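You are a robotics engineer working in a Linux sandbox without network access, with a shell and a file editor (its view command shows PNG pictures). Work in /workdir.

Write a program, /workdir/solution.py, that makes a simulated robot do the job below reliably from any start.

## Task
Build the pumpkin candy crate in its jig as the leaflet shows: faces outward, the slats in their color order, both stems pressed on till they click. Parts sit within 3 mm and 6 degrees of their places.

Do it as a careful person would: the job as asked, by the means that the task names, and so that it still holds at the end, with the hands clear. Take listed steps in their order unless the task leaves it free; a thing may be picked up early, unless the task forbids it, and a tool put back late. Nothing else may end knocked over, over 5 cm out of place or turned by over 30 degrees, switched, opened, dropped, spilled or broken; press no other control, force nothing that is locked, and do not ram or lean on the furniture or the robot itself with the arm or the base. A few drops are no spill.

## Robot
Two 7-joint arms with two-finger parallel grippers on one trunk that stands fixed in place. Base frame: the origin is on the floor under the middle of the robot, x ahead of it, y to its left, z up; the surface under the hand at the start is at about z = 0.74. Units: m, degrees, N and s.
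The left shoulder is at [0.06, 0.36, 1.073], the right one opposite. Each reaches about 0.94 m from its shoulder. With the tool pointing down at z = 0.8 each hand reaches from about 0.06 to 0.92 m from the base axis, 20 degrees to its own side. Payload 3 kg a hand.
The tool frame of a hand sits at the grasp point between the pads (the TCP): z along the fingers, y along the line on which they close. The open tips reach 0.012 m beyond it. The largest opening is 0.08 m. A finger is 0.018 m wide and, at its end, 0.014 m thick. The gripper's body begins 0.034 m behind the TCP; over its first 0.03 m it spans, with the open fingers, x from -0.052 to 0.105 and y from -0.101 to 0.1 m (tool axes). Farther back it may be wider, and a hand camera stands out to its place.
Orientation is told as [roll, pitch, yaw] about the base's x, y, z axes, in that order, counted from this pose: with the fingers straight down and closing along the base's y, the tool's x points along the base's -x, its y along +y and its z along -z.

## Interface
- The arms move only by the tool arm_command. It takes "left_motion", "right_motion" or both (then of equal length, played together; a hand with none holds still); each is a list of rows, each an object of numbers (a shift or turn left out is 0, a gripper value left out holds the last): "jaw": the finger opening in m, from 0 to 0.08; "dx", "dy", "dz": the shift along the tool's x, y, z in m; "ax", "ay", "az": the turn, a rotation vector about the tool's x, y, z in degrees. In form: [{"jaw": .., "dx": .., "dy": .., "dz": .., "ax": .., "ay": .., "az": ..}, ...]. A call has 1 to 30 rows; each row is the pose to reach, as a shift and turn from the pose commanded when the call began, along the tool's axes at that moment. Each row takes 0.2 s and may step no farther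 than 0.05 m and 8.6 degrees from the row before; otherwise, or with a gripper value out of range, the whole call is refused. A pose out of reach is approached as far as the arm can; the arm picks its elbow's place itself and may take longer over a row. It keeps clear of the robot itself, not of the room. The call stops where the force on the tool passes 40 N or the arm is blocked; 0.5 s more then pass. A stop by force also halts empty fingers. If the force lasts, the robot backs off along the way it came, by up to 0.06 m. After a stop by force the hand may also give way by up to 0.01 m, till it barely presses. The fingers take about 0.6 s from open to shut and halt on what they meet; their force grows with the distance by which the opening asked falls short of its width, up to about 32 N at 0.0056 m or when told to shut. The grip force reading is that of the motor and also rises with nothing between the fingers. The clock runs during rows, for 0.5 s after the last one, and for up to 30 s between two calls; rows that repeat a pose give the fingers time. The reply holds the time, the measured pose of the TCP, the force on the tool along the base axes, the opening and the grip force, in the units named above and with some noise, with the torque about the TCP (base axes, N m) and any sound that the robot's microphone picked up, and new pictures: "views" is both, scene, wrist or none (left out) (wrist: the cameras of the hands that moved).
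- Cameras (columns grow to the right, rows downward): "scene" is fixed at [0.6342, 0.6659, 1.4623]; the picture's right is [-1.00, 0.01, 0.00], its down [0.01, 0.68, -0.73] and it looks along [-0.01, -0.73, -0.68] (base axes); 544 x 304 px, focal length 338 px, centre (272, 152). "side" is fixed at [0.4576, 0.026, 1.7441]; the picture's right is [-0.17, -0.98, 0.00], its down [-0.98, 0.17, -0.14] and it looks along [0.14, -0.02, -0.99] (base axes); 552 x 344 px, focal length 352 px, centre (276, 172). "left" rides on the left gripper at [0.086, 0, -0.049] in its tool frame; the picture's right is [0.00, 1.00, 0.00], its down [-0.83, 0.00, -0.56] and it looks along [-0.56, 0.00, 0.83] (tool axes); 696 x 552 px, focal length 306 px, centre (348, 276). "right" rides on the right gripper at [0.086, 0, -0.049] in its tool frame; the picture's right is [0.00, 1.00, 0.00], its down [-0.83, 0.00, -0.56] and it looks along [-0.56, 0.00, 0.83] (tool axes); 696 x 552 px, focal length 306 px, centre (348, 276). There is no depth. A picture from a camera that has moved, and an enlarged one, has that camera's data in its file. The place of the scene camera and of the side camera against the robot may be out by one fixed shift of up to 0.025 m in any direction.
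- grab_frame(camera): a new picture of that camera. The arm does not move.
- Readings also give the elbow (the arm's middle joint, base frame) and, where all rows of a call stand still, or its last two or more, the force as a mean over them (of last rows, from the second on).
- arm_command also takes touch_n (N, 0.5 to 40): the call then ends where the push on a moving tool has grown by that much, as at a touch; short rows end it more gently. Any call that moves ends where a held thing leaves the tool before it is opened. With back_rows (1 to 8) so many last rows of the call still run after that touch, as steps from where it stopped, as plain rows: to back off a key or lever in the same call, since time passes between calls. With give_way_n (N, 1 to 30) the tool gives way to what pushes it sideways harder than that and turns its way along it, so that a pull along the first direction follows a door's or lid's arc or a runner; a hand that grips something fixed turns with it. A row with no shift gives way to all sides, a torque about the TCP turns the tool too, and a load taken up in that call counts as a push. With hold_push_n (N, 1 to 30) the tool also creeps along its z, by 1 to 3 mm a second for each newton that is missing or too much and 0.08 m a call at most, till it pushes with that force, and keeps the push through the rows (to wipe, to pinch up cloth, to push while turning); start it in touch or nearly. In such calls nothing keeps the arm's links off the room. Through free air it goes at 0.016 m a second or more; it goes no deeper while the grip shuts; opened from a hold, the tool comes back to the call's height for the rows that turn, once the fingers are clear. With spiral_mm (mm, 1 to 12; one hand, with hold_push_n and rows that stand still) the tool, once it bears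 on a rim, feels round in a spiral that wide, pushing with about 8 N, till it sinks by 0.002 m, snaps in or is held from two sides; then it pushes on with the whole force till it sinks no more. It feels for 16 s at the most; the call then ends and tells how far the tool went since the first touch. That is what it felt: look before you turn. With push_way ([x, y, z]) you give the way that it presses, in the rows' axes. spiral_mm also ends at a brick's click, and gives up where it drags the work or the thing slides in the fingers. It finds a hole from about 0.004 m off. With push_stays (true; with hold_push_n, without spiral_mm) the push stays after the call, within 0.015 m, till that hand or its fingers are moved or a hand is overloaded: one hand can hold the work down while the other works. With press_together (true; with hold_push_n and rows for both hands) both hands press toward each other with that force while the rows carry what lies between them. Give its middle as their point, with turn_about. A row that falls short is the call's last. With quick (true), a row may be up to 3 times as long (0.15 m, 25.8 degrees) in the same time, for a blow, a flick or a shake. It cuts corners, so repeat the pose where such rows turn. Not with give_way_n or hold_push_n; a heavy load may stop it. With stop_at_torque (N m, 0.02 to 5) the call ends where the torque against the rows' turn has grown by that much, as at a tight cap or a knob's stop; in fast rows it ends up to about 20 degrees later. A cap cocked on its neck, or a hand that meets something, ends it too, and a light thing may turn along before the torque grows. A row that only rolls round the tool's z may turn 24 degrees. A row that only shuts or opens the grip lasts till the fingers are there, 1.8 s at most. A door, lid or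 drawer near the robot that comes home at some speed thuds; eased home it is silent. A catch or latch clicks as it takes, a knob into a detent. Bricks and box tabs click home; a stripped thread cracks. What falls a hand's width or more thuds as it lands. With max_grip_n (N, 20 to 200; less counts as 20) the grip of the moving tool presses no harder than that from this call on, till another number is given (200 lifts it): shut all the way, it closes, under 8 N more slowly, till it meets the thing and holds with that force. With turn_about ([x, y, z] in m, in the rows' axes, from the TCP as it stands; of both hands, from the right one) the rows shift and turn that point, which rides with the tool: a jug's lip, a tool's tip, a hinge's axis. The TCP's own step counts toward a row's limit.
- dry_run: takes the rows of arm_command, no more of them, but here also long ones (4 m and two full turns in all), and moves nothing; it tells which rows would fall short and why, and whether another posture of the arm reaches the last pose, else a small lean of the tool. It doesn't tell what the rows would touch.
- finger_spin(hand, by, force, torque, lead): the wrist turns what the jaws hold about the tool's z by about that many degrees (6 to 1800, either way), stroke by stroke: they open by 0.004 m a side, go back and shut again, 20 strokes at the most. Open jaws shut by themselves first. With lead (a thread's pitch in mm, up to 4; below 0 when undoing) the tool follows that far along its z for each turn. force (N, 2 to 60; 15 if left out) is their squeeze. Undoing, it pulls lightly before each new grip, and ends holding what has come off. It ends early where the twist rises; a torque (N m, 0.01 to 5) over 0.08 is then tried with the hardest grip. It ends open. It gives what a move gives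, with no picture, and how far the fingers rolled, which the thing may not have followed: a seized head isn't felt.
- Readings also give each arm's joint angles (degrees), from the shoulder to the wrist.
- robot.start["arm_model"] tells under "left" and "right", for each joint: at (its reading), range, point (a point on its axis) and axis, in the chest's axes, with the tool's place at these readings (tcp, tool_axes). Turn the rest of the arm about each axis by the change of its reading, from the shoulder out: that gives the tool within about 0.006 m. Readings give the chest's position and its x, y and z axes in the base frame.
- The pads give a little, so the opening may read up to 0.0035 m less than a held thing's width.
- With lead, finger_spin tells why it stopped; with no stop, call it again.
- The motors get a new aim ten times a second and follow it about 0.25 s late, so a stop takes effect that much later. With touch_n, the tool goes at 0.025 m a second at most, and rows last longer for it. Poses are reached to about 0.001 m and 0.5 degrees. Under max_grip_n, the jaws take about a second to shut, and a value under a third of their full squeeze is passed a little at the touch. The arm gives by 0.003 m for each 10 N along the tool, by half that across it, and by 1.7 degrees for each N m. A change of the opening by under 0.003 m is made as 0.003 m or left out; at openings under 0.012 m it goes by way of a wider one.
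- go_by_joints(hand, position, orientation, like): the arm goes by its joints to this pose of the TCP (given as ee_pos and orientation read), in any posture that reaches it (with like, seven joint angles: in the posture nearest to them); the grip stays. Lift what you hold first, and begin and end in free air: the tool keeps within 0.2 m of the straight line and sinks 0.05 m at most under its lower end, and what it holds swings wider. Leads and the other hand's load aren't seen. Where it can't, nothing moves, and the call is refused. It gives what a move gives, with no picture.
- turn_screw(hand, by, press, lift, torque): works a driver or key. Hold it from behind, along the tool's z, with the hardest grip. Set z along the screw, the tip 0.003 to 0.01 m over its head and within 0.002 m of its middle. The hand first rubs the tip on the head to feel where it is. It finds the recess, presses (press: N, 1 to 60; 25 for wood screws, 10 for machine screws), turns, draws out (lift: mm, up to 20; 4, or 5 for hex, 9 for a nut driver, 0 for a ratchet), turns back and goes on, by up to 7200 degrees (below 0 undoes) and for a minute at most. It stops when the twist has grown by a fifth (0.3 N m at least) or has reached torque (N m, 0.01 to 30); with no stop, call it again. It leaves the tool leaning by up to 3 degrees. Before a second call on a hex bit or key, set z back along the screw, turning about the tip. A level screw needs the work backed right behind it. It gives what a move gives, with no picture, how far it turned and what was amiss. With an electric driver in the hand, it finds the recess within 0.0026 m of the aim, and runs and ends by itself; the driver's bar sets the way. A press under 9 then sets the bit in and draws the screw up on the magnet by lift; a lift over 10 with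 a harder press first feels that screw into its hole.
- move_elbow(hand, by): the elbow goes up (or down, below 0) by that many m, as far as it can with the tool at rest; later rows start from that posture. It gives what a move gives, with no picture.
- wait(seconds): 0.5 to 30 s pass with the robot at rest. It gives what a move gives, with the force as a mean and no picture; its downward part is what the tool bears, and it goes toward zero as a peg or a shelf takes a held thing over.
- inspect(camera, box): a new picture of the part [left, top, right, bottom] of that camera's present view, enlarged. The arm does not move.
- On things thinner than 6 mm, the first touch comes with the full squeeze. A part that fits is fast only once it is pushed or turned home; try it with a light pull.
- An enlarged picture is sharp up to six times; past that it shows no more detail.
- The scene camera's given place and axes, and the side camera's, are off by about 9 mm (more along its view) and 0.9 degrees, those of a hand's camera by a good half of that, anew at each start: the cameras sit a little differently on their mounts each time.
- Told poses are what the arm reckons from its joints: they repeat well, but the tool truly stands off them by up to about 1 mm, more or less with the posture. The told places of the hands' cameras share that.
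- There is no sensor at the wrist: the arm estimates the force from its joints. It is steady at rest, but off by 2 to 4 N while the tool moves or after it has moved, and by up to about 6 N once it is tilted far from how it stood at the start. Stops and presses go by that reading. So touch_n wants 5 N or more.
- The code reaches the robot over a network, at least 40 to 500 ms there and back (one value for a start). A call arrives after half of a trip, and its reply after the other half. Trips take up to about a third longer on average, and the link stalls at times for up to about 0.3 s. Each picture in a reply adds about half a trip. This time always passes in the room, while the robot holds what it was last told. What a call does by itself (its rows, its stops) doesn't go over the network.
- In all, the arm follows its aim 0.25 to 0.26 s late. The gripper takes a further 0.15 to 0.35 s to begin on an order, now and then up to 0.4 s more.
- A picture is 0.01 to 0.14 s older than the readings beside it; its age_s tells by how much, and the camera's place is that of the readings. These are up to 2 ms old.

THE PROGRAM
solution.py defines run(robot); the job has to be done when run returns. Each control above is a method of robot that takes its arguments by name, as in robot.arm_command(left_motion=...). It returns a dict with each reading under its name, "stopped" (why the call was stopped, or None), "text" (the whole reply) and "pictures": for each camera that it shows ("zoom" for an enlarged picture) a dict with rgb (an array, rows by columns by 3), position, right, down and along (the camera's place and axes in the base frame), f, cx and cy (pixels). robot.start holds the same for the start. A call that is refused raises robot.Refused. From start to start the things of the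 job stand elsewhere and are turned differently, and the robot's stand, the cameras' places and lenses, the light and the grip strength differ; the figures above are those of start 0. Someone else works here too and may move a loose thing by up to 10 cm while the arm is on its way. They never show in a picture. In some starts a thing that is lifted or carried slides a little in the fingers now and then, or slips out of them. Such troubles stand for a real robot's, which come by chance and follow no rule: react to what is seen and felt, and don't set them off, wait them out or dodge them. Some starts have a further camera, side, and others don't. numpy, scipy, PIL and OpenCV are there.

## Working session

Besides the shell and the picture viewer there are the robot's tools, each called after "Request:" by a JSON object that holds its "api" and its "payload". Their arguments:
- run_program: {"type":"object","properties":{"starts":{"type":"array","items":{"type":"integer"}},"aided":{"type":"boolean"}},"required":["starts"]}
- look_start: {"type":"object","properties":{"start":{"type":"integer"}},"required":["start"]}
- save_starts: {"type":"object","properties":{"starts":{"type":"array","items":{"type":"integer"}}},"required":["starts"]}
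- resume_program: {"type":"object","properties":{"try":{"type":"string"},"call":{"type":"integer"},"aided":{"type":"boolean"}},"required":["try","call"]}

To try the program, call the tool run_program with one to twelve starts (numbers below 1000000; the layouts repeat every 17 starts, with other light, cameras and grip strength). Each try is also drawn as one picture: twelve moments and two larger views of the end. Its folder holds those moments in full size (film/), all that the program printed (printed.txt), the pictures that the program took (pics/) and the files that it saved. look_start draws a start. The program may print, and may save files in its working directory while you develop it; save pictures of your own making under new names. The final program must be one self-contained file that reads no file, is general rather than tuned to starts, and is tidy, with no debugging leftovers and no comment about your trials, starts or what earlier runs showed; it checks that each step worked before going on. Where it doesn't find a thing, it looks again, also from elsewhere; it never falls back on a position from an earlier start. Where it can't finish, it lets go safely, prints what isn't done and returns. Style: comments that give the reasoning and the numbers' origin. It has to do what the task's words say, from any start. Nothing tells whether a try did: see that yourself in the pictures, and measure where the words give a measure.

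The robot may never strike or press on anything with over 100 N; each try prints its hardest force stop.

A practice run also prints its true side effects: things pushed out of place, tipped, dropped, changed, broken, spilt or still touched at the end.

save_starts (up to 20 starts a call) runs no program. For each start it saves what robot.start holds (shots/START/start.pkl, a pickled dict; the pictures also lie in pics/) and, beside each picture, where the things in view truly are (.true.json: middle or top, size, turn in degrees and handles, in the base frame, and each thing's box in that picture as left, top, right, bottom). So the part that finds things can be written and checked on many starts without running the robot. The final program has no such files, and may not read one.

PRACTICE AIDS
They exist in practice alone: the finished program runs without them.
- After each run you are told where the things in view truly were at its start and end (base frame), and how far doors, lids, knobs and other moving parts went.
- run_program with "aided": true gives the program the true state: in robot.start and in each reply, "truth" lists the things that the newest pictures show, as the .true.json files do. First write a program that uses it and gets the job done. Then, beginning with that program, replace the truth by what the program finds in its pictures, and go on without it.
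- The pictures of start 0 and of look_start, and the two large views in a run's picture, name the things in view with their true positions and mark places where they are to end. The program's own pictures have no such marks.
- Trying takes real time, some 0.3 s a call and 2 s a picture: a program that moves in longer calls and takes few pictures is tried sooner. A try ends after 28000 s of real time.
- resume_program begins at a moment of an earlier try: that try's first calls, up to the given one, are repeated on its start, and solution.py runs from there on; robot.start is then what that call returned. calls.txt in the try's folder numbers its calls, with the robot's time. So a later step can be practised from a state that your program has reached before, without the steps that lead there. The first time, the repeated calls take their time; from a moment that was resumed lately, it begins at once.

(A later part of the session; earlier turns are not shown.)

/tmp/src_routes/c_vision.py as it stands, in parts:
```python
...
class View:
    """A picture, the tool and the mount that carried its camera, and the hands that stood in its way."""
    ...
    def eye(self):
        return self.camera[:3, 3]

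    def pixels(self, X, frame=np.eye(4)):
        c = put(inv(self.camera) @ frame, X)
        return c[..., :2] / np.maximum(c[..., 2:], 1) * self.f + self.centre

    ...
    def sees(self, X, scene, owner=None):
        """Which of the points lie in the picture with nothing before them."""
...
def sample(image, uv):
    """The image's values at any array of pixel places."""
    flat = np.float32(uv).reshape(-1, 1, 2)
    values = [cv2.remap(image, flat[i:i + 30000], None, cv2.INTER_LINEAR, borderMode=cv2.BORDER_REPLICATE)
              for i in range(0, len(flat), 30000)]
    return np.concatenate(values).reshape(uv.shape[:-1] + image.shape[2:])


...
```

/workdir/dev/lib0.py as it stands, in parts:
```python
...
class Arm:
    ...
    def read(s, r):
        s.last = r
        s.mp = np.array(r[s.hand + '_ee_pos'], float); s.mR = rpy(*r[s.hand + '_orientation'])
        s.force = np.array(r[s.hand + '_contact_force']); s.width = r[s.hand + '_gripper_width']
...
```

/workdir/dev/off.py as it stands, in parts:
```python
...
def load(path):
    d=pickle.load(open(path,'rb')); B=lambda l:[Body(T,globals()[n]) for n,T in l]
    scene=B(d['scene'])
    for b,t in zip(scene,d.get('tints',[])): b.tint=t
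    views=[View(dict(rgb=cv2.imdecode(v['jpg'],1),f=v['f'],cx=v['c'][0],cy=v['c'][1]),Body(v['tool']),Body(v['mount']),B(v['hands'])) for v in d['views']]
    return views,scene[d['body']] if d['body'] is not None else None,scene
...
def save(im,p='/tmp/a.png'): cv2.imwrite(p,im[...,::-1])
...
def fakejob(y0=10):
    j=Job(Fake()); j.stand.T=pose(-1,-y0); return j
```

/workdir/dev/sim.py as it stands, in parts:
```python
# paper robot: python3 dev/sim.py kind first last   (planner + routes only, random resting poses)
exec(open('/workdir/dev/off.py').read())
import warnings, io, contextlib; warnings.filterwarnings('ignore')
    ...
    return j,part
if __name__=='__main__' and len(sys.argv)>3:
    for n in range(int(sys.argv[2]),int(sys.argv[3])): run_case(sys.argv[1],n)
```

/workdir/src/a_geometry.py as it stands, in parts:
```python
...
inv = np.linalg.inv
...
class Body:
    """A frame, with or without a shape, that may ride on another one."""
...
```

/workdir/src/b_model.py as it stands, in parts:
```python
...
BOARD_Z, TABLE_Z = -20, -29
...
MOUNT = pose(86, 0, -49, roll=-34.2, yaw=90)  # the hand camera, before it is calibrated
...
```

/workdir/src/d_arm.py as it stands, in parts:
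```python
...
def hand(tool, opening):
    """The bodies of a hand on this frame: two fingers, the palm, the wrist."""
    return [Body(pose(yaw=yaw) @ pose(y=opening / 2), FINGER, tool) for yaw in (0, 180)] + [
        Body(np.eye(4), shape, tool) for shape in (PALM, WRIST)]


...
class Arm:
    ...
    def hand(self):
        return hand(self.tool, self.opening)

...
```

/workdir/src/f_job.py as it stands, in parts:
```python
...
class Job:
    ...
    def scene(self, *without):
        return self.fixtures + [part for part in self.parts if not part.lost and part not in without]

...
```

```bash
cd /workdir; cmp solution.py old/final_ctx8b.py && echo same; ls runs/038_start116/pics/*.png | wc -l; ls runs/038_start116/pics | tail -6; sed -n '1,172p' src/c_vision.py
```

```text
same
422
991_zoom.json
991_zoom.png
994_zoom.json
994_zoom.png
997_zoom.json
997_zoom.png
# ---------------------------------------------------------------- pictures

GRAIN = 0.08  # the contrast of wood grain stays under this


class View:
    """A picture, the tool and the mount that carried its camera, and the hands that stood in its way."""

    def __init__(self, picture, tool, mount, hands):
        self.tool, self.mount, self.hands, self.rgb = tool, mount, hands, picture['rgb']
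        self.f, self.centre = picture['f'], np.array([picture['cx'], picture['cy']]) - 0.5
        self.size = np.array(self.rgb.shape[1::-1])
        # In logarithms an edge is as strong in shade as in light; the 25 keeps dark grain down.
        self.image = np.log(self.rgb.astype(np.float32) + 25)

    @property
    def camera(self):
        return self.tool.world @ self.mount.T

    @property
    def eye(self):
        return self.camera[:3, 3]

    def pixels(self, X, frame=np.eye(4)):
        c = put(inv(self.camera) @ frame, X)
        return c[..., :2] / np.maximum(c[..., 2:], 1) * self.f + self.centre

    def within(self, uv):
        return ((uv > 4) & (uv < self.size - 5)).all(-1)

    def sees(self, X, scene, owner=None):
        """Which of the points lie in the picture with nothing before them."""
        seen = self.within(self.pixels(X))
        # An edge that rests on another body still shows: it is tested from 3 mm nearer the eye.
        nearer = X + 3 * (self.eye - X) / np.linalg.norm(self.eye - X, axis=1, keepdims=True)
        for body in scene + self.hands:
            tested, swell = (X, -0.2) if body is owner else (nearer, 0.3)
            seen[seen] = body.meets(self.eye, tested[seen], swell) >= 1
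        return seen

    def outline(self, body, scene):
        """Points every 5 pixels on the body's visible edges, their pixels, outward normals and weights."""
        shape, W = body.shape, body.world
        to_eye = put(inv(W), self.eye) - shape.points
        front1, front2 = (shape.n1 * to_eye).sum(1) > 0, (shape.n2 * to_eye).sum(1) > 0
        i = np.flatnonzero((front1 ^ front2) | (front1 & shape.sharp))
        uv = self.pixels(shape.points[i], W)
        along = self.pixels(shape.points[i] + shape.steps[i], W) - uv
        length = np.linalg.norm(along, axis=1) + 1e-9
        k = np.flatnonzero(np.diff(np.cumsum(length * self.within(uv)) // 5, prepend=0))
        k = k[self.sees(put(W, shape.points[i[k]]), scene, body)]
        i, uv, normal = i[k], uv[k], (along / length[:, None])[k] @ [[0, 1], [-1, 0]]
        outward = self.pixels(shape.points[i] + shape.n1[i] + shape.n2[i], W) - uv
        normal[(normal * outward).sum(1) < 0] *= -1
        # A crease between two faces of one colour shows less surely than the outline does.
        return shape.points[i], uv, normal, np.where((front1 ^ front2)[i], 1.0, 0.5)


def sample(image, uv):
    """The image's values at any array of pixel places."""
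    flat = np.float32(uv).reshape(-1, 1, 2)
    values = [cv2.remap(image, flat[i:i + 30000], None, cv2.INTER_LINEAR, borderMode=cv2.BORDER_REPLICATE)
              for i in range(0, len(flat), 30000)]
    return np.concatenate(values).reshape(uv.shape[:-1] + image.shape[2:])


def likeness(colour, tint):
    """How well colours (as logarithms) match a tint, from 0 to 1. Shade and gloss make a tint paler."""
    chroma = colour[..., ::2] - colour[..., 1:2]
    depth = (chroma @ tint / np.dot(tint, tint)).clip(0.6, 1.4)
    return np.exp(-0.5 * ((chroma - depth[..., None] * tint) ** 2).sum(-1) / 0.1 ** 2)


class Edges:
    """The edges that the model predicts in some views, each with the contrast found across it.

    The contrast is sampled so many mm to either side, in at most 12 units of at least a pixel.
    """

    def __init__(self, pairs, scene, span):
        self.groups, rows, weights, owned = [], [], [], []
        self.places = np.arange(-12, 12.1, 0.5)
        for view, body in pairs:
            X, uv, normal, weight = view.outline(body, scene)
            if len(X) > 3:
                unit = max(1.0, span / 12 * view.f / np.median(np.linalg.norm(put(body.world, X) - view.eye, axis=1)))
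                image = view.image if unit < 1.5 else cv2.GaussianBlur(view.image, (0, 0), unit / 2)
                line = uv[:, None] + unit * self.places[:, None] * normal[:, None]
                along = unit * (normal @ [[0, 1], [-1, 0]])[:, None]
                colour = np.mean([sample(image, line + k * along) for k in range(-2, 3)], axis=0)
                rows.append(2 * np.linalg.norm(gaussian_filter1d(colour, 1.6, axis=1, order=1), axis=2))
                # An edge counts fully only where the body's own colour lies just inside it.
                inside = colour[:, (np.arange(len(self.places)) - 4).clip(0)]
                owned.append(np.ones_like(rows[-1]) if body.tint is None else 0.15 + 0.85 * likeness(inside, body.tint))
                owned[-1][X[:, 2] < body.shape.paint] = 1
                weights.append(weight)
                self.groups.append((view, body, X, uv, normal / unit))
        if not rows:
            return
        self.contrast, self.weight = np.vstack(rows), np.concatenate(weights)
        self.merit = np.vstack(owned) * self.contrast / (self.contrast + GRAIN)
        rising = np.diff(self.contrast) > 0
        self.peak = np.pad(rising[:, :-1] & ~rising[:, 1:], ((0, 0), (1, 1)))

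    def moved(self):
        """How far each edge has moved across itself since it was sampled."""
        return np.concatenate([((view.pixels(X, body.world) - uv) * n).sum(1) for view, body, X, uv, n in self.groups])

    def nearest(self, guess, tolerance):
        """The place of the likeliest edge near each guess, and how far to trust it."""
        closeness = np.exp(-0.5 * ((self.places - guess[:, None]) / (1.5 * tolerance)) ** 2)
        row, k = np.arange(len(guess)), (self.peak * self.merit * closeness).argmax(1).clip(1, len(self.places) - 2)
        a, b, c = (self.contrast[row, k + d] for d in (-1, 0, 1))
        found = self.places[k] + 0.25 * np.clip((a - c) / np.minimum(a - 2 * b + c, -1e-9), -1, 1)
        return found, self.merit[row, k] * self.peak[row, k] / (1 + ((found - guess) / tolerance) ** 2) ** 2

    def search(self, slopes, start):
        """The step from the start, in standard deviations, that lays most edges on contrast (cross-entropy search)."""
        rows = RNG.permutation(len(slopes))[:600]
        weight = self.weight[rows] / self.weight[rows].sum()
        step, cloud = -start, np.eye(len(start))
        for blur in (4, 3, 3, 2, 2, 1.5, 1, 1):
            gain = gaussian_filter1d(self.merit[rows], blur, axis=1)
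            gain -= gain.mean(1, keepdims=True)
            gain[:, [0, -1]] = 0
            draws = RNG.multivariate_normal(step, cloud, 1500, method='cholesky')
            at = np.rint(2 * (draws @ slopes[rows].T + 12)).astype(int).clip(0, len(self.places) - 1)
            score = gain[np.arange(len(rows)), at] @ weight - 0.001 * ((start + draws) ** 2).sum(1)
            best = draws[np.argsort(-score)[:60]]
            step, cloud = best.mean(0), 0.3 * cloud + 0.7 * np.atleast_2d(np.cov(best.T))
        return step


def fit(pairs, free, scene, spans):
    """Moves the free frames till the edges of the bodies lie on those in the views paired with them.

    free gives each frame's six standard deviations, in its own axes. There is one pass for each
    span (mm to either side of an edge); a span of 0 only polishes.
    """
    starts = {frame: frame.T for frame in free}
    sigma = np.concatenate(list(free.values()))
    axes = np.diag(sigma)[sigma > 0]

    def place(q):
        for frame, D in zip(free, nudge((q @ axes).reshape(-1, 6))):
            frame.T = starts[frame] @ D

    q = np.zeros(len(axes))
    for span in spans:
        edges = Edges(pairs, scene, span)
        if not edges.groups:
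            return
        slopes = []
        for probe in 1e-3 * np.eye(len(q)):
            place(q + probe)
            slopes.append(edges.moved() / 1e-3)
        slopes = np.transpose(slopes)
        step = edges.search(slopes, q) if span else np.zeros(len(q))
        for tolerance in (2, 1.5, 1.2, 1, 0.8):
            found, trust = edges.nearest(slopes @ step, tolerance)
            weighted = slopes.T * (trust * edges.weight)
            step = np.linalg.solve(weighted @ slopes + np.eye(len(q)), weighted @ found - q)
        q = q + step
        place(q)


def support(views, body, scene):
    """How well the pictures bear out the body's edges, from 0 to 1."""
    edges = Edges([(view, body) for view in views], scene, 0)
    return np.average(edges.nearest(np.zeros(len(edges.weight)), 2)[1], weights=edges.weight) if edges.groups else 0
```

```bash
cd /workdir && python3 - <<'E'
import glob,os
from PIL import Image
def pics(s): return sorted(glob.glob(f'runs/038_start{s}/pics/*_zoom.png'),key=lambda p:int(os.path.basename(p).split('_')[0]))
P=pics(116); Q=pics(117)
print([os.path.basename(p).split('_')[0] for p in P[:30]])
im=Image.new('RGB',(1392,736))
for k,p in enumerate([P[0],P[1],Q[1],P[3],P[8],P[-10]]): im.paste(Image.open(p).resize((464,368)),(k%3*464,k//3*368))
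im.save('/tmp/a.png'); print(open(P[1].replace('png','json')).read()[:500])
E
```

```text
['003', '004', '009', '013', '016', '020', '023', '030', '033', '037', '040', '044', '051', '055', '058', '062', '067', '071', '074', '079', '083', '086', '091', '095', '098', '108', '119', '120', '122', '123']
{"position": [0.4136, -0.2199, 1.1164], "right": [0.0011, 1.0, -0.0004], "down": [0.827, -0.0007, 0.5622], "along": [0.5622, -0.001, -0.827], "f": 306.3, "cx": 348.0, "cy": 276.0, "age_s": 0.05}
```

View /tmp/a.png

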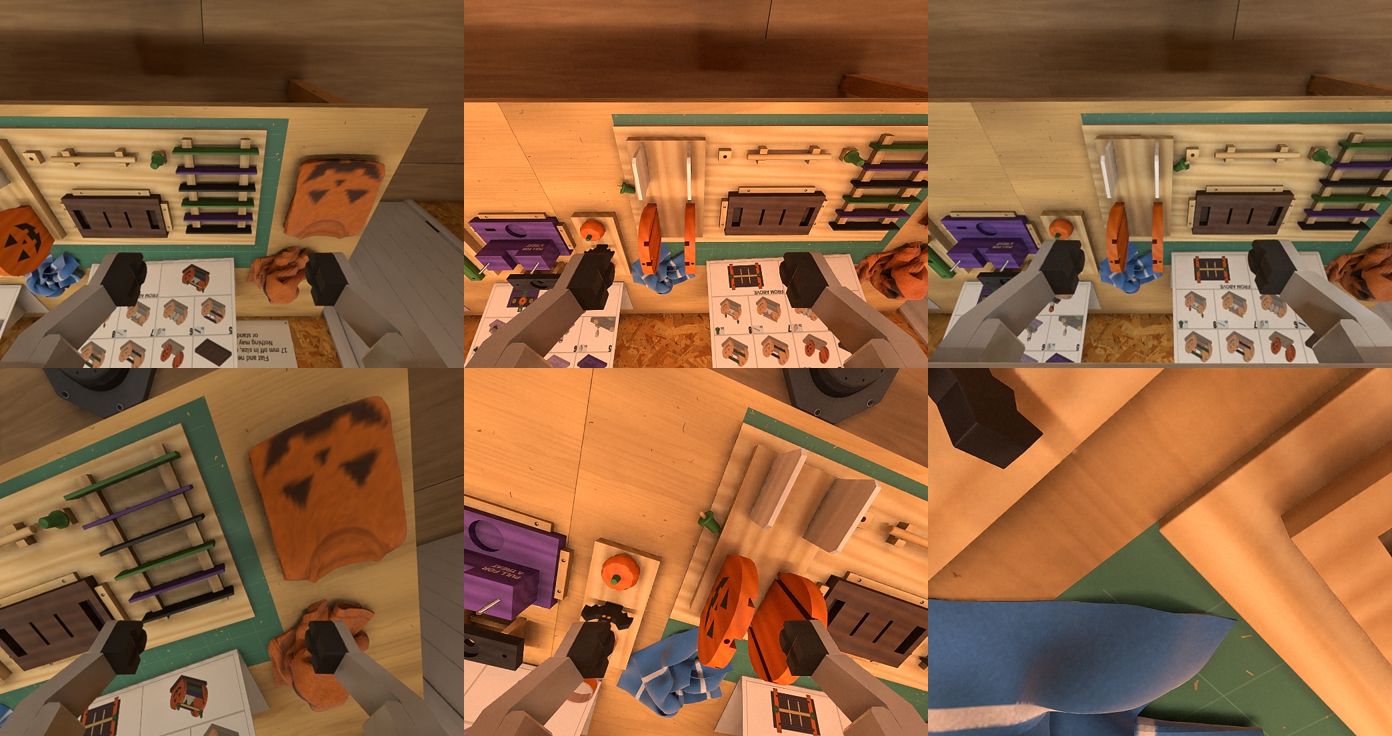

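```bash
cd /workdir && cat > dev/cast.py <<'E'
# colours of the kit's parts in the first wide pictures of every try
exec(open('/workdir/dev/off.py').read())
import json,os,re
from PIL import Image
Y0={**dict.fromkeys((5,7,8,12,13),-90),**dict.fromkeys((10,11,14,15),-40),**dict.fromkeys((0,1,3),10),**dict.fromkeys((2,4,6,9,16),60)}
def view(p,n):
    d=json.load(open(p.replace('png','json'))); T=np.eye(4); T[:3,:3]=np.array([d['right'],d['down'],d['along']]).T
    T[:3,3]=1000*np.array(d['position'])-(751,Y0[n%17],769); d['rgb']=np.array(Image.open(p).convert('RGB'))
    tool=Body(T@inv(MOUNT)); return View(d,tool,Body(MOUNT),hand(tool,80)[:3])
def pics(r): return sorted(glob.glob(r+'/pics/*_zoom.png'),key=lambda p:int(os.path.basename(p).split('_')[0]))
if __name__=='__main__':
    j=fakejob(); out={}
    W=np.array(list(product(range(-200,101,10),range(-320,321,10),[BOARD_Z])),float)
    for r in sorted(glob.glob('/workdir/runs/0[23]*_start*'))[::-1]:
        n=int(r.split('start')[1]); P=pics(r)
        if len(P)<30 or (n,0) in out or not P[0].endswith('003_zoom.png'): continue
        for k in (0,1):
            v=view(P[k],n); c=np.median(sample(np.float32(v.rgb),v.pixels(W))[v.sees(W,j.scene(),j.board)],axis=0)
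            out[n,k]=c
    pickle.dump(out,open('/tmp/cast.pkl','wb'))
    K=list(out); C=np.log(np.array([out[k] for k in K])+25); t=C[:,::2]-C[:,1:2]
    print(len(K),'median',np.median(t,0),np.median([out[k] for k in K],0),'sd',t.std(0)); print(np.percentile(t,[0,2,10,90,98,100],axis=0).T, np.percentile([out[k][1] for k in K],[0,5,50,95,100]))
    for i in np.argsort(-np.hypot(*(t-np.median(t,0)).T))[:14]: print(K[i],t[i],out[K[i]])
E
python3 dev/cast.py
```

```text
72 median [ 0.2  -0.36] [198.69 157.14 102.7 ] sd [0.03 0.03]
[[ 0.12  0.15  0.17  0.23  0.24  0.39]
 [-0.47 -0.41 -0.39 -0.33 -0.28 -0.26]] [123.14 132.12 157.14 193.64 203.77]
(116, 1) [ 0.39 -0.47] [233.58 149.66  84.08]
(89, 0) [ 0.15 -0.26] [231.43 195.95 145.  ]
(89, 1) [ 0.16 -0.27] [196.47 163.86 118.69]
(97, 1) [ 0.12 -0.35] [211.38 184.69 122.64]
(109, 1) [ 0.19 -0.28] [225.47 182.1  131.19]
(93, 1) [ 0.15 -0.31] [191.21 161.91 111.5 ]
(93, 0) [ 0.23 -0.31] [160.56 123.14  83.19]
(96, 1) [ 0.24 -0.4 ] [182.81 139.15  85.05]
(106, 0) [ 0.16 -0.34] [186.44 155.99 103.31]
(105, 1) [ 0.16 -0.33] [161.63 133.72  88.73]
(101, 0) [ 0.17 -0.32] [171.29 140.02  94.49]
(94, 1) [ 0.25 -0.37] [166.76 124.88  78.49]
(85, 0) [ 0.21 -0.41] [226.57 179.03 111.04]
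(85, 1) [ 0.21 -0.41] [231.43 183.42 113.94]
```

Request:
{"api": "save_starts", "payload": {"starts": [1000,1001,1002,1003,1004,1005,1006,1007,1008,1009,1010,1011,1012,1013,1014,1015,1016,1017,1018,1019]}}

```text
shots/1000: start.pkl, pics/000_scene.true.json, pics/000_right.true.json, pics/000_left.true.json, pics/000_side.true.json
shots/1001: start.pkl, pics/000_scene.true.json, pics/000_right.true.json, pics/000_left.true.json, pics/000_side.true.json
shots/1002: start.pkl, pics/000_scene.true.json, pics/000_right.true.json, pics/000_left.true.json, pics/000_side.true.json
shots/1003: start.pkl, pics/000_scene.true.json, pics/000_right.true.json, pics/000_left.true.json, pics/000_side.true.json
shots/1004: start.pkl, pics/000_scene.true.json, pics/000_right.true.json, pics/000_left.true.json, pics/000_side.true.json
shots/1005: start.pkl, pics/000_scene.true.json, pics/000_right.true.json, pics/000_left.true.json, pics/000_side.true.json
shots/1006: start.pkl, pics/000_scene.true.json, pics/000_right.true.json, pics/000_left.true.json, pics/000_side.true.json
shots/1007: start.pkl, pics/000_scene.true.json, pics/000_right.true.json, pics/000_left.true.json, pics/000_side.true.json
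shots/1008: start.pkl, pics/000_scene.true.json, pics/000_right.true.json, pics/000_left.true.json, pics/000_side.true.json
shots/1009: start.pkl, pics/000_scene.true.json, pics/000_right.true.json, pics/000_left.true.json, pics/000_side.true.json
shots/1010: start.pkl, pics/000_scene.true.json, pics/000_right.true.json, pics/000_left.true.json, pics/000_side.true.json
shots/1011: start.pkl, pics/000_scene.true.json, pics/000_right.true.json, pics/000_left.true.json, pics/000_side.true.json
shots/1012: start.pkl, pics/000_scene.true.json, pics/000_right.true.json, pics/000_left.true.json, pics/000_side.true.json
shots/1013: start.pkl, pics/000_scene.true.json, pics/000_right.true.json, pics/000_left.true.json, pics/000_side.true.json
shots/1014: start.pkl, pics/000_scene.true.json, pics/000_right.true.json, pics/000_left.true.json, pics/000_side.true.json
shots/1015: start.pkl, pics/000_scene.true.json, pics/000_right.true.json, pics/000_left.true.json, pics/000_side.true.json
shots/1016: start.pkl, pics/000_scene.true.json, pics/000_right.true.json, pics/000_left.true.json, pics/000_side.true.json
shots/1017: start.pkl, pics/000_scene.true.json, pics/000_right.true.json, pics/000_left.true.json, pics/000_side.true.json
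shots/1018: start.pkl, pics/000_scene.true.json, pics/000_right.true.json, pics/000_left.true.json, pics/000_side.true.json
shots/1019: start.pkl, pics/000_scene.true.json, pics/000_right.true.json, pics/000_left.true.json, pics/000_side.true.json
```

```bash
cd /workdir && ls shots | wc -l; ls shots/1000/pics; df -h . | tail -1
```

```text
37
000_left.json
000_left.png
000_left.true.json
000_right.json
000_right.png
000_right.true.json
000_scene.json
000_scene.png
000_scene.true.json
000_side.json
000_side.png
000_side.true.json
/dev/vda        252G   12G   70G  15% /
```

```bash
cd /workdir && wc -l src/*.py && cat src/c_vision.py
```

```text
  202 src/a_geometry.py
  222 src/b_model.py
  258 src/c_vision.py
  203 src/d_arm.py
  244 src/e_plan.py
  675 src/f_job.py
 1804 total
# ---------------------------------------------------------------- pictures

GRAIN = 0.08  # the contrast of wood grain stays under this


class View:
    """A picture, the tool and the mount that carried its camera, and the hands that stood in its way."""

    def __init__(self, picture, tool, mount, hands):
        self.tool, self.mount, self.hands, self.rgb = tool, mount, hands, picture['rgb']
        self.f, self.centre = picture['f'], np.array([picture['cx'], picture['cy']]) - 0.5
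        self.size = np.array(self.rgb.shape[1::-1])
        # In logarithms an edge is as strong in shade as in light; the 25 keeps dark grain down.
        self.image = np.log(self.rgb.astype(np.float32) + 25)

    @property
    def camera(self):
        return self.tool.world @ self.mount.T

    @property
    def eye(self):
        return self.camera[:3, 3]

    def pixels(self, X, frame=np.eye(4)):
        c = put(inv(self.camera) @ frame, X)
        return c[..., :2] / np.maximum(c[..., 2:], 1) * self.f + self.centre

    def within(self, uv):
        return ((uv > 4) & (uv < self.size - 5)).all(-1)

    def sees(self, X, scene, owner=None):
        """Which of the points lie in the picture with nothing before them."""
        seen = self.within(self.pixels(X))
        # An edge that rests on another body still shows: it is tested from 3 mm nearer the eye.
        nearer = X + 3 * (self.eye - X) / np.linalg.norm(self.eye - X, axis=1, keepdims=True)
        for body in scene + self.hands:
            tested, swell = (X, -0.2) if body is owner else (nearer, 0.3)
            seen[seen] = body.meets(self.eye, tested[seen], swell) >= 1
        return seen

    def outline(self, body, scene):
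        """Points every 5 pixels on the body's visible edges, their pixels, outward normals and weights."""
        shape, W = body.shape, body.world
        to_eye = put(inv(W), self.eye) - shape.points
        front1, front2 = (shape.n1 * to_eye).sum(1) > 0, (shape.n2 * to_eye).sum(1) > 0
        i = np.flatnonzero((front1 ^ front2) | (front1 & shape.sharp))
        uv = self.pixels(shape.points[i], W)
        along = self.pixels(shape.points[i] + shape.steps[i], W) - uv
        length = np.linalg.norm(along, axis=1) + 1e-9
        k = np.flatnonzero(np.diff(np.cumsum(length * self.within(uv)) // 5, prepend=0))
        k = k[self.sees(put(W, shape.points[i[k]]), scene, body)]
        i, uv, normal = i[k], uv[k], (along / length[:, None])[k] @ [[0, 1], [-1, 0]]
        outward = self.pixels(shape.points[i] + shape.n1[i] + shape.n2[i], W) - uv
        normal[(normal * outward).sum(1) < 0] *= -1
        # A crease between two faces of one colour shows less surely than the outline does.
        return shape.points[i], uv, normal, np.where((front1 ^ front2)[i], 1.0, 0.5)


def sample(image, uv):
    """The image's values at any array of pixel places."""
    flat = np.float32(uv).reshape(-1, 1, 2)
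    values = [cv2.remap(image, flat[i:i + 30000], None, cv2.INTER_LINEAR, borderMode=cv2.BORDER_REPLICATE)
              for i in range(0, len(flat), 30000)]
    return np.concatenate(values).reshape(uv.shape[:-1] + image.shape[2:])


def likeness(colour, tint):
    """How well colours (as logarithms) match a tint, from 0 to 1. Shade and gloss make a tint paler."""
    chroma = colour[..., ::2] - colour[..., 1:2]
    depth = (chroma @ tint / np.dot(tint, tint)).clip(0.6, 1.4)
    return np.exp(-0.5 * ((chroma - depth[..., None] * tint) ** 2).sum(-1) / 0.1 ** 2)


class Edges:
    """The edges that the model predicts in some views, each with the contrast found across it.

    The contrast is sampled so many mm to either side, in at most 12 units of at least a pixel.
    """

    def __init__(self, pairs, scene, span):
        self.groups, rows, weights, owned = [], [], [], []
        self.places = np.arange(-12, 12.1, 0.5)
        for view, body in pairs:
            X, uv, normal, weight = view.outline(body, scene)
            if len(X) > 3:
                unit = max(1.0, span / 12 * view.f / np.median(np.linalg.norm(put(body.world, X) - view.eye, axis=1)))
                image = view.image if unit < 1.5 else cv2.GaussianBlur(view.image, (0, 0), unit / 2)
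                line = uv[:, None] + unit * self.places[:, None] * normal[:, None]
                along = unit * (normal @ [[0, 1], [-1, 0]])[:, None]
                colour = np.mean([sample(image, line + k * along) for k in range(-2, 3)], axis=0)
                rows.append(2 * np.linalg.norm(gaussian_filter1d(colour, 1.6, axis=1, order=1), axis=2))
                # An edge counts fully only where the body's own colour lies just inside it.
                inside = colour[:, (np.arange(len(self.places)) - 4).clip(0)]
                owned.append(np.ones_like(rows[-1]) if body.tint is None else 0.15 + 0.85 * likeness(inside, body.tint))
                owned[-1][X[:, 2] < body.shape.paint] = 1
                weights.append(weight)
                self.groups.append((view, body, X, uv, normal / unit))
        if not rows:
            return
        self.contrast, self.weight = np.vstack(rows), np.concatenate(weights)
        self.merit = np.vstack(owned) * self.contrast / (self.contrast + GRAIN)
        rising = np.diff(self.contrast) > 0
        self.peak = np.pad(rising[:, :-1] & ~rising[:, 1:], ((0, 0), (1, 1)))

    def moved(self):
        """How far each edge has moved across itself since it was sampled."""
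        return np.concatenate([((view.pixels(X, body.world) - uv) * n).sum(1) for view, body, X, uv, n in self.groups])

    def nearest(self, guess, tolerance):
        """The place of the likeliest edge near each guess, and how far to trust it."""
        closeness = np.exp(-0.5 * ((self.places - guess[:, None]) / (1.5 * tolerance)) ** 2)
        row, k = np.arange(len(guess)), (self.peak * self.merit * closeness).argmax(1).clip(1, len(self.places) - 2)
        a, b, c = (self.contrast[row, k + d] for d in (-1, 0, 1))
        found = self.places[k] + 0.25 * np.clip((a - c) / np.minimum(a - 2 * b + c, -1e-9), -1, 1)
        return found, self.merit[row, k] * self.peak[row, k] / (1 + ((found - guess) / tolerance) ** 2) ** 2

    def search(self, slopes, start):
        """The step from the start, in standard deviations, that lays most edges on contrast (cross-entropy search)."""
        rows = RNG.permutation(len(slopes))[:600]
        weight = self.weight[rows] / self.weight[rows].sum()
        step, cloud = -start, np.eye(len(start))
        for blur in (4, 3, 3, 2, 2, 1.5, 1, 1):
            gain = gaussian_filter1d(self.merit[rows], blur, axis=1)
            gain -= gain.mean(1, keepdims=True)
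            gain[:, [0, -1]] = 0
            draws = RNG.multivariate_normal(step, cloud, 1500, method='cholesky')
            at = np.rint(2 * (draws @ slopes[rows].T + 12)).astype(int).clip(0, len(self.places) - 1)
            score = gain[np.arange(len(rows)), at] @ weight - 0.001 * ((start + draws) ** 2).sum(1)
            best = draws[np.argsort(-score)[:60]]
            step, cloud = best.mean(0), 0.3 * cloud + 0.7 * np.atleast_2d(np.cov(best.T))
        return step


def fit(pairs, free, scene, spans):
    """Moves the free frames till the edges of the bodies lie on those in the views paired with them.

    free gives each frame's six standard deviations, in its own axes. There is one pass for each
    span (mm to either side of an edge); a span of 0 only polishes.
    """
    starts = {frame: frame.T for frame in free}
    sigma = np.concatenate(list(free.values()))
    axes = np.diag(sigma)[sigma > 0]

    def place(q):
        for frame, D in zip(free, nudge((q @ axes).reshape(-1, 6))):
            frame.T = starts[frame] @ D

    q = np.zeros(len(axes))
    for span in spans:
        edges = Edges(pairs, scene, span)
        if not edges.groups:
            return
        slopes = []
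        for probe in 1e-3 * np.eye(len(q)):
            place(q + probe)
            slopes.append(edges.moved() / 1e-3)
        slopes = np.transpose(slopes)
        step = edges.search(slopes, q) if span else np.zeros(len(q))
        for tolerance in (2, 1.5, 1.2, 1, 0.8):
            found, trust = edges.nearest(slopes @ step, tolerance)
            weighted = slopes.T * (trust * edges.weight)
            step = np.linalg.solve(weighted @ slopes + np.eye(len(q)), weighted @ found - q)
        q = q + step
        place(q)


def support(views, body, scene):
    """How well the pictures bear out the body's edges, from 0 to 1."""
    edges = Edges([(view, body) for view in views], scene, 0)
    return np.average(edges.nearest(np.zeros(len(edges.weight)), 2)[1], weights=edges.weight) if edges.groups else 0


def hunt(score, poses, scatter, rounds):
    """Breeds the best-scoring poses, with ever less scatter, and gives the best of all."""
    for k in range(rounds):
        best = poses[np.argsort(-score(poses))[:200]]
        poses = np.vstack([best, best.repeat(9, 0) @ nudge(RNG.normal(size=(1800, 6)) * scatter * 0.75 ** k)])
    return poses[score(poses).argmax()]


class Traces:
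    """The signs of a part in a view, on every third pixel: its tint, and edges that the known scene doesn't explain."""

    def __init__(self, view, part, scene):
        self.view, bodies = view, scene + view.hands
        uv = np.stack(np.meshgrid(*[np.arange(1, n, 3) for n in view.size]), axis=-1)
        rays = np.dstack([(uv - view.centre) / view.f, np.ones(uv.shape[:2])]) @ view.camera[:3, :3].T
        self.rays = (rays / np.linalg.norm(rays, axis=2, keepdims=True)).reshape(-1, 3)
        depths = np.reshape([body.meets(view.eye, view.eye + self.rays, 1) for body in bodies], (-1, *uv.shape[:2]))
        self.depth, owners = np.float32(depths.min(0).clip(0, 2000)), depths.argmin(0)
        mm = view.f / np.median(self.depth)  # in pixels

        colour = cv2.blur(view.image, (3, 3))[1::3, 1::3]
        like, green, pallor = likeness(colour, part.tint), colour[..., 1], colour[..., 2] - colour[..., 1]
        if part.name == 'black slat':  # wood in grey shade has its tint, but is not half as dark as lit wood
            like *= ((np.percentile(green, 90) - green - 0.5) / 0.3).clip(0, 1)
        if part.name == 'divider':  # its white paint is only a little paler than the wood beside it
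            wood = np.array([body.shape in (BOARD, RACK) for body in bodies])[owners]
            like *= ((pallor - np.median(np.append(pallor[wood], TINTS['dowel'][1])) - 0.04) / 0.06).clip(0, 1)
        alike = [body.tint is not None and np.hypot(*np.subtract(body.tint, part.tint)) < 0.2 for body in bodies]
        twins = cv2.dilate(np.uint8(alike)[owners], np.ones((3, 3)))
        # A wide patch of much the same tint, such as the mat, counts for less than a spot of 20 mm.
        self.tint = np.float32(np.where(twins, -0.1, like - 0.6 * cv2.GaussianBlur(like, (0, 0), 20 * mm / 3) - 0.25))
        if part.name == 'dowel':  # bare wood, like the board: only its edges tell
            self.tint *= 0

        known, blur = np.zeros(green.shape, np.uint8), max(1, mm)
        known[tuple(np.vstack([view.outline(body, scene)[1] for body in bodies]).T[::-1].astype(int) // 3)] = 1
        unknown = 1 - cv2.dilate(known, np.ones((3, 3)), iterations=round(max(1, 0.8 * mm)))
        gradient = np.gradient(cv2.GaussianBlur(view.image, (0, 0), blur), axis=(0, 1))
        contrast = 2.5 * blur * np.linalg.norm(gradient, axis=(0, 3))  # a blurred step is 2.5 sigma wide
        edges = cv2.blur((contrast / GRAIN / 1.5 - 1).clip(0, 1), (3, 3))[1::3, 1::3] * unknown
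        edges = cv2.GaussianBlur(edges, (0, 0), 0.5 * mm)
        # Edges amid clutter, such as the leaflet's print, count for less, and so do those far from the tint.
        clutter = cv2.GaussianBlur(edges, (0, 0), 20 * mm / 3)
        near = cv2.GaussianBlur(cv2.dilate(like, np.ones((3, 3))), (0, 0), 0.5 * mm)
        self.edges = np.float32(edges * near - clutter - 0.1 * unknown)

    def discount(self, earlier):
        """Strikes out what an earlier picture already showed on the table round the board."""
        X = (self.view.eye + self.rays * self.depth.reshape(-1, 1)).reshape(*self.depth.shape, 3)
        uv, beside = (earlier.view.pixels(X) - 1) / 3, X[..., 2] < BOARD_Z - 3
        for now, then in ((self.tint, earlier.tint), (self.edges, earlier.edges)):
            now[beside & (sample(cv2.dilate(then, np.ones((5, 5))), uv) > 0)] = -0.1

    def leads(self, n):
        """So many points on the rays of the likeliest pixels, up to 60 mm before what is known to lie behind."""
        odds = (self.tint.clip(0) + 0.5 * self.edges.clip(0)).ravel().astype(float) ** 2 + 1e-9
        k = RNG.choice(len(odds), n, p=odds / odds.sum())
        return self.view.eye + self.rays[k] * (self.depth.ravel()[k] - RNG.uniform(0, 60, n))[:, None]

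    def score(self, signs, X):
        """The signs under each set of points; those that are hidden or out of the picture count against it a little.

        It grows with the set's area, or a thin part could stand edge-on anywhere within its trace.
        """
        uv, distance = self.view.pixels(X), np.linalg.norm(X - self.view.eye, axis=-1)
        shown = self.view.within(uv) & (distance < sample(self.depth, (uv - 1) / 3) + 4)
        spots = (uv - uv.mean(1, keepdims=True)) * distance.mean(1)[:, None, None] / self.view.f
        area = np.abs(np.linalg.det(spots.transpose(0, 2, 1) @ spots / X.shape[1])).clip(0, 1e7) ** 0.25
        return np.where(shown, sample(signs, (uv - 1) / 3), -0.05).mean(-1) * area


def track_down(part, traces, allowed):
    """The pose at which the part would best fill its traces in all the views."""
    painted = 0.95 * (part.shape.extremes(40, part.shape.paint) - part.middle)
    rim = part.shape.extremes(50) - part.middle

    def score(poses):
        A, B = spread(poses, painted), spread(poses, rim)
        in_reach = (np.abs(poses[:, :3, 3] - (-70, 0, 60)) < (260, 560, 90)).all(1)  # on the table, round the board
        return sum(t.score(t.tint, A) + t.score(t.edges, B) for t in traces) - 1e3 * ~(in_reach & allowed(poses))

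    poses = nudge(np.c_[np.vstack([trace.leads(2000) for trace in traces]), np.zeros((2000 * len(traces), 3))])
    poses[:, :3, :3] = Rotation.random(len(poses), random_state=RNG).as_matrix()
    return hunt(score, poses, np.array([10, 10, 10, 25, 25, 25]), 9) @ pose(*-part.middle)
```

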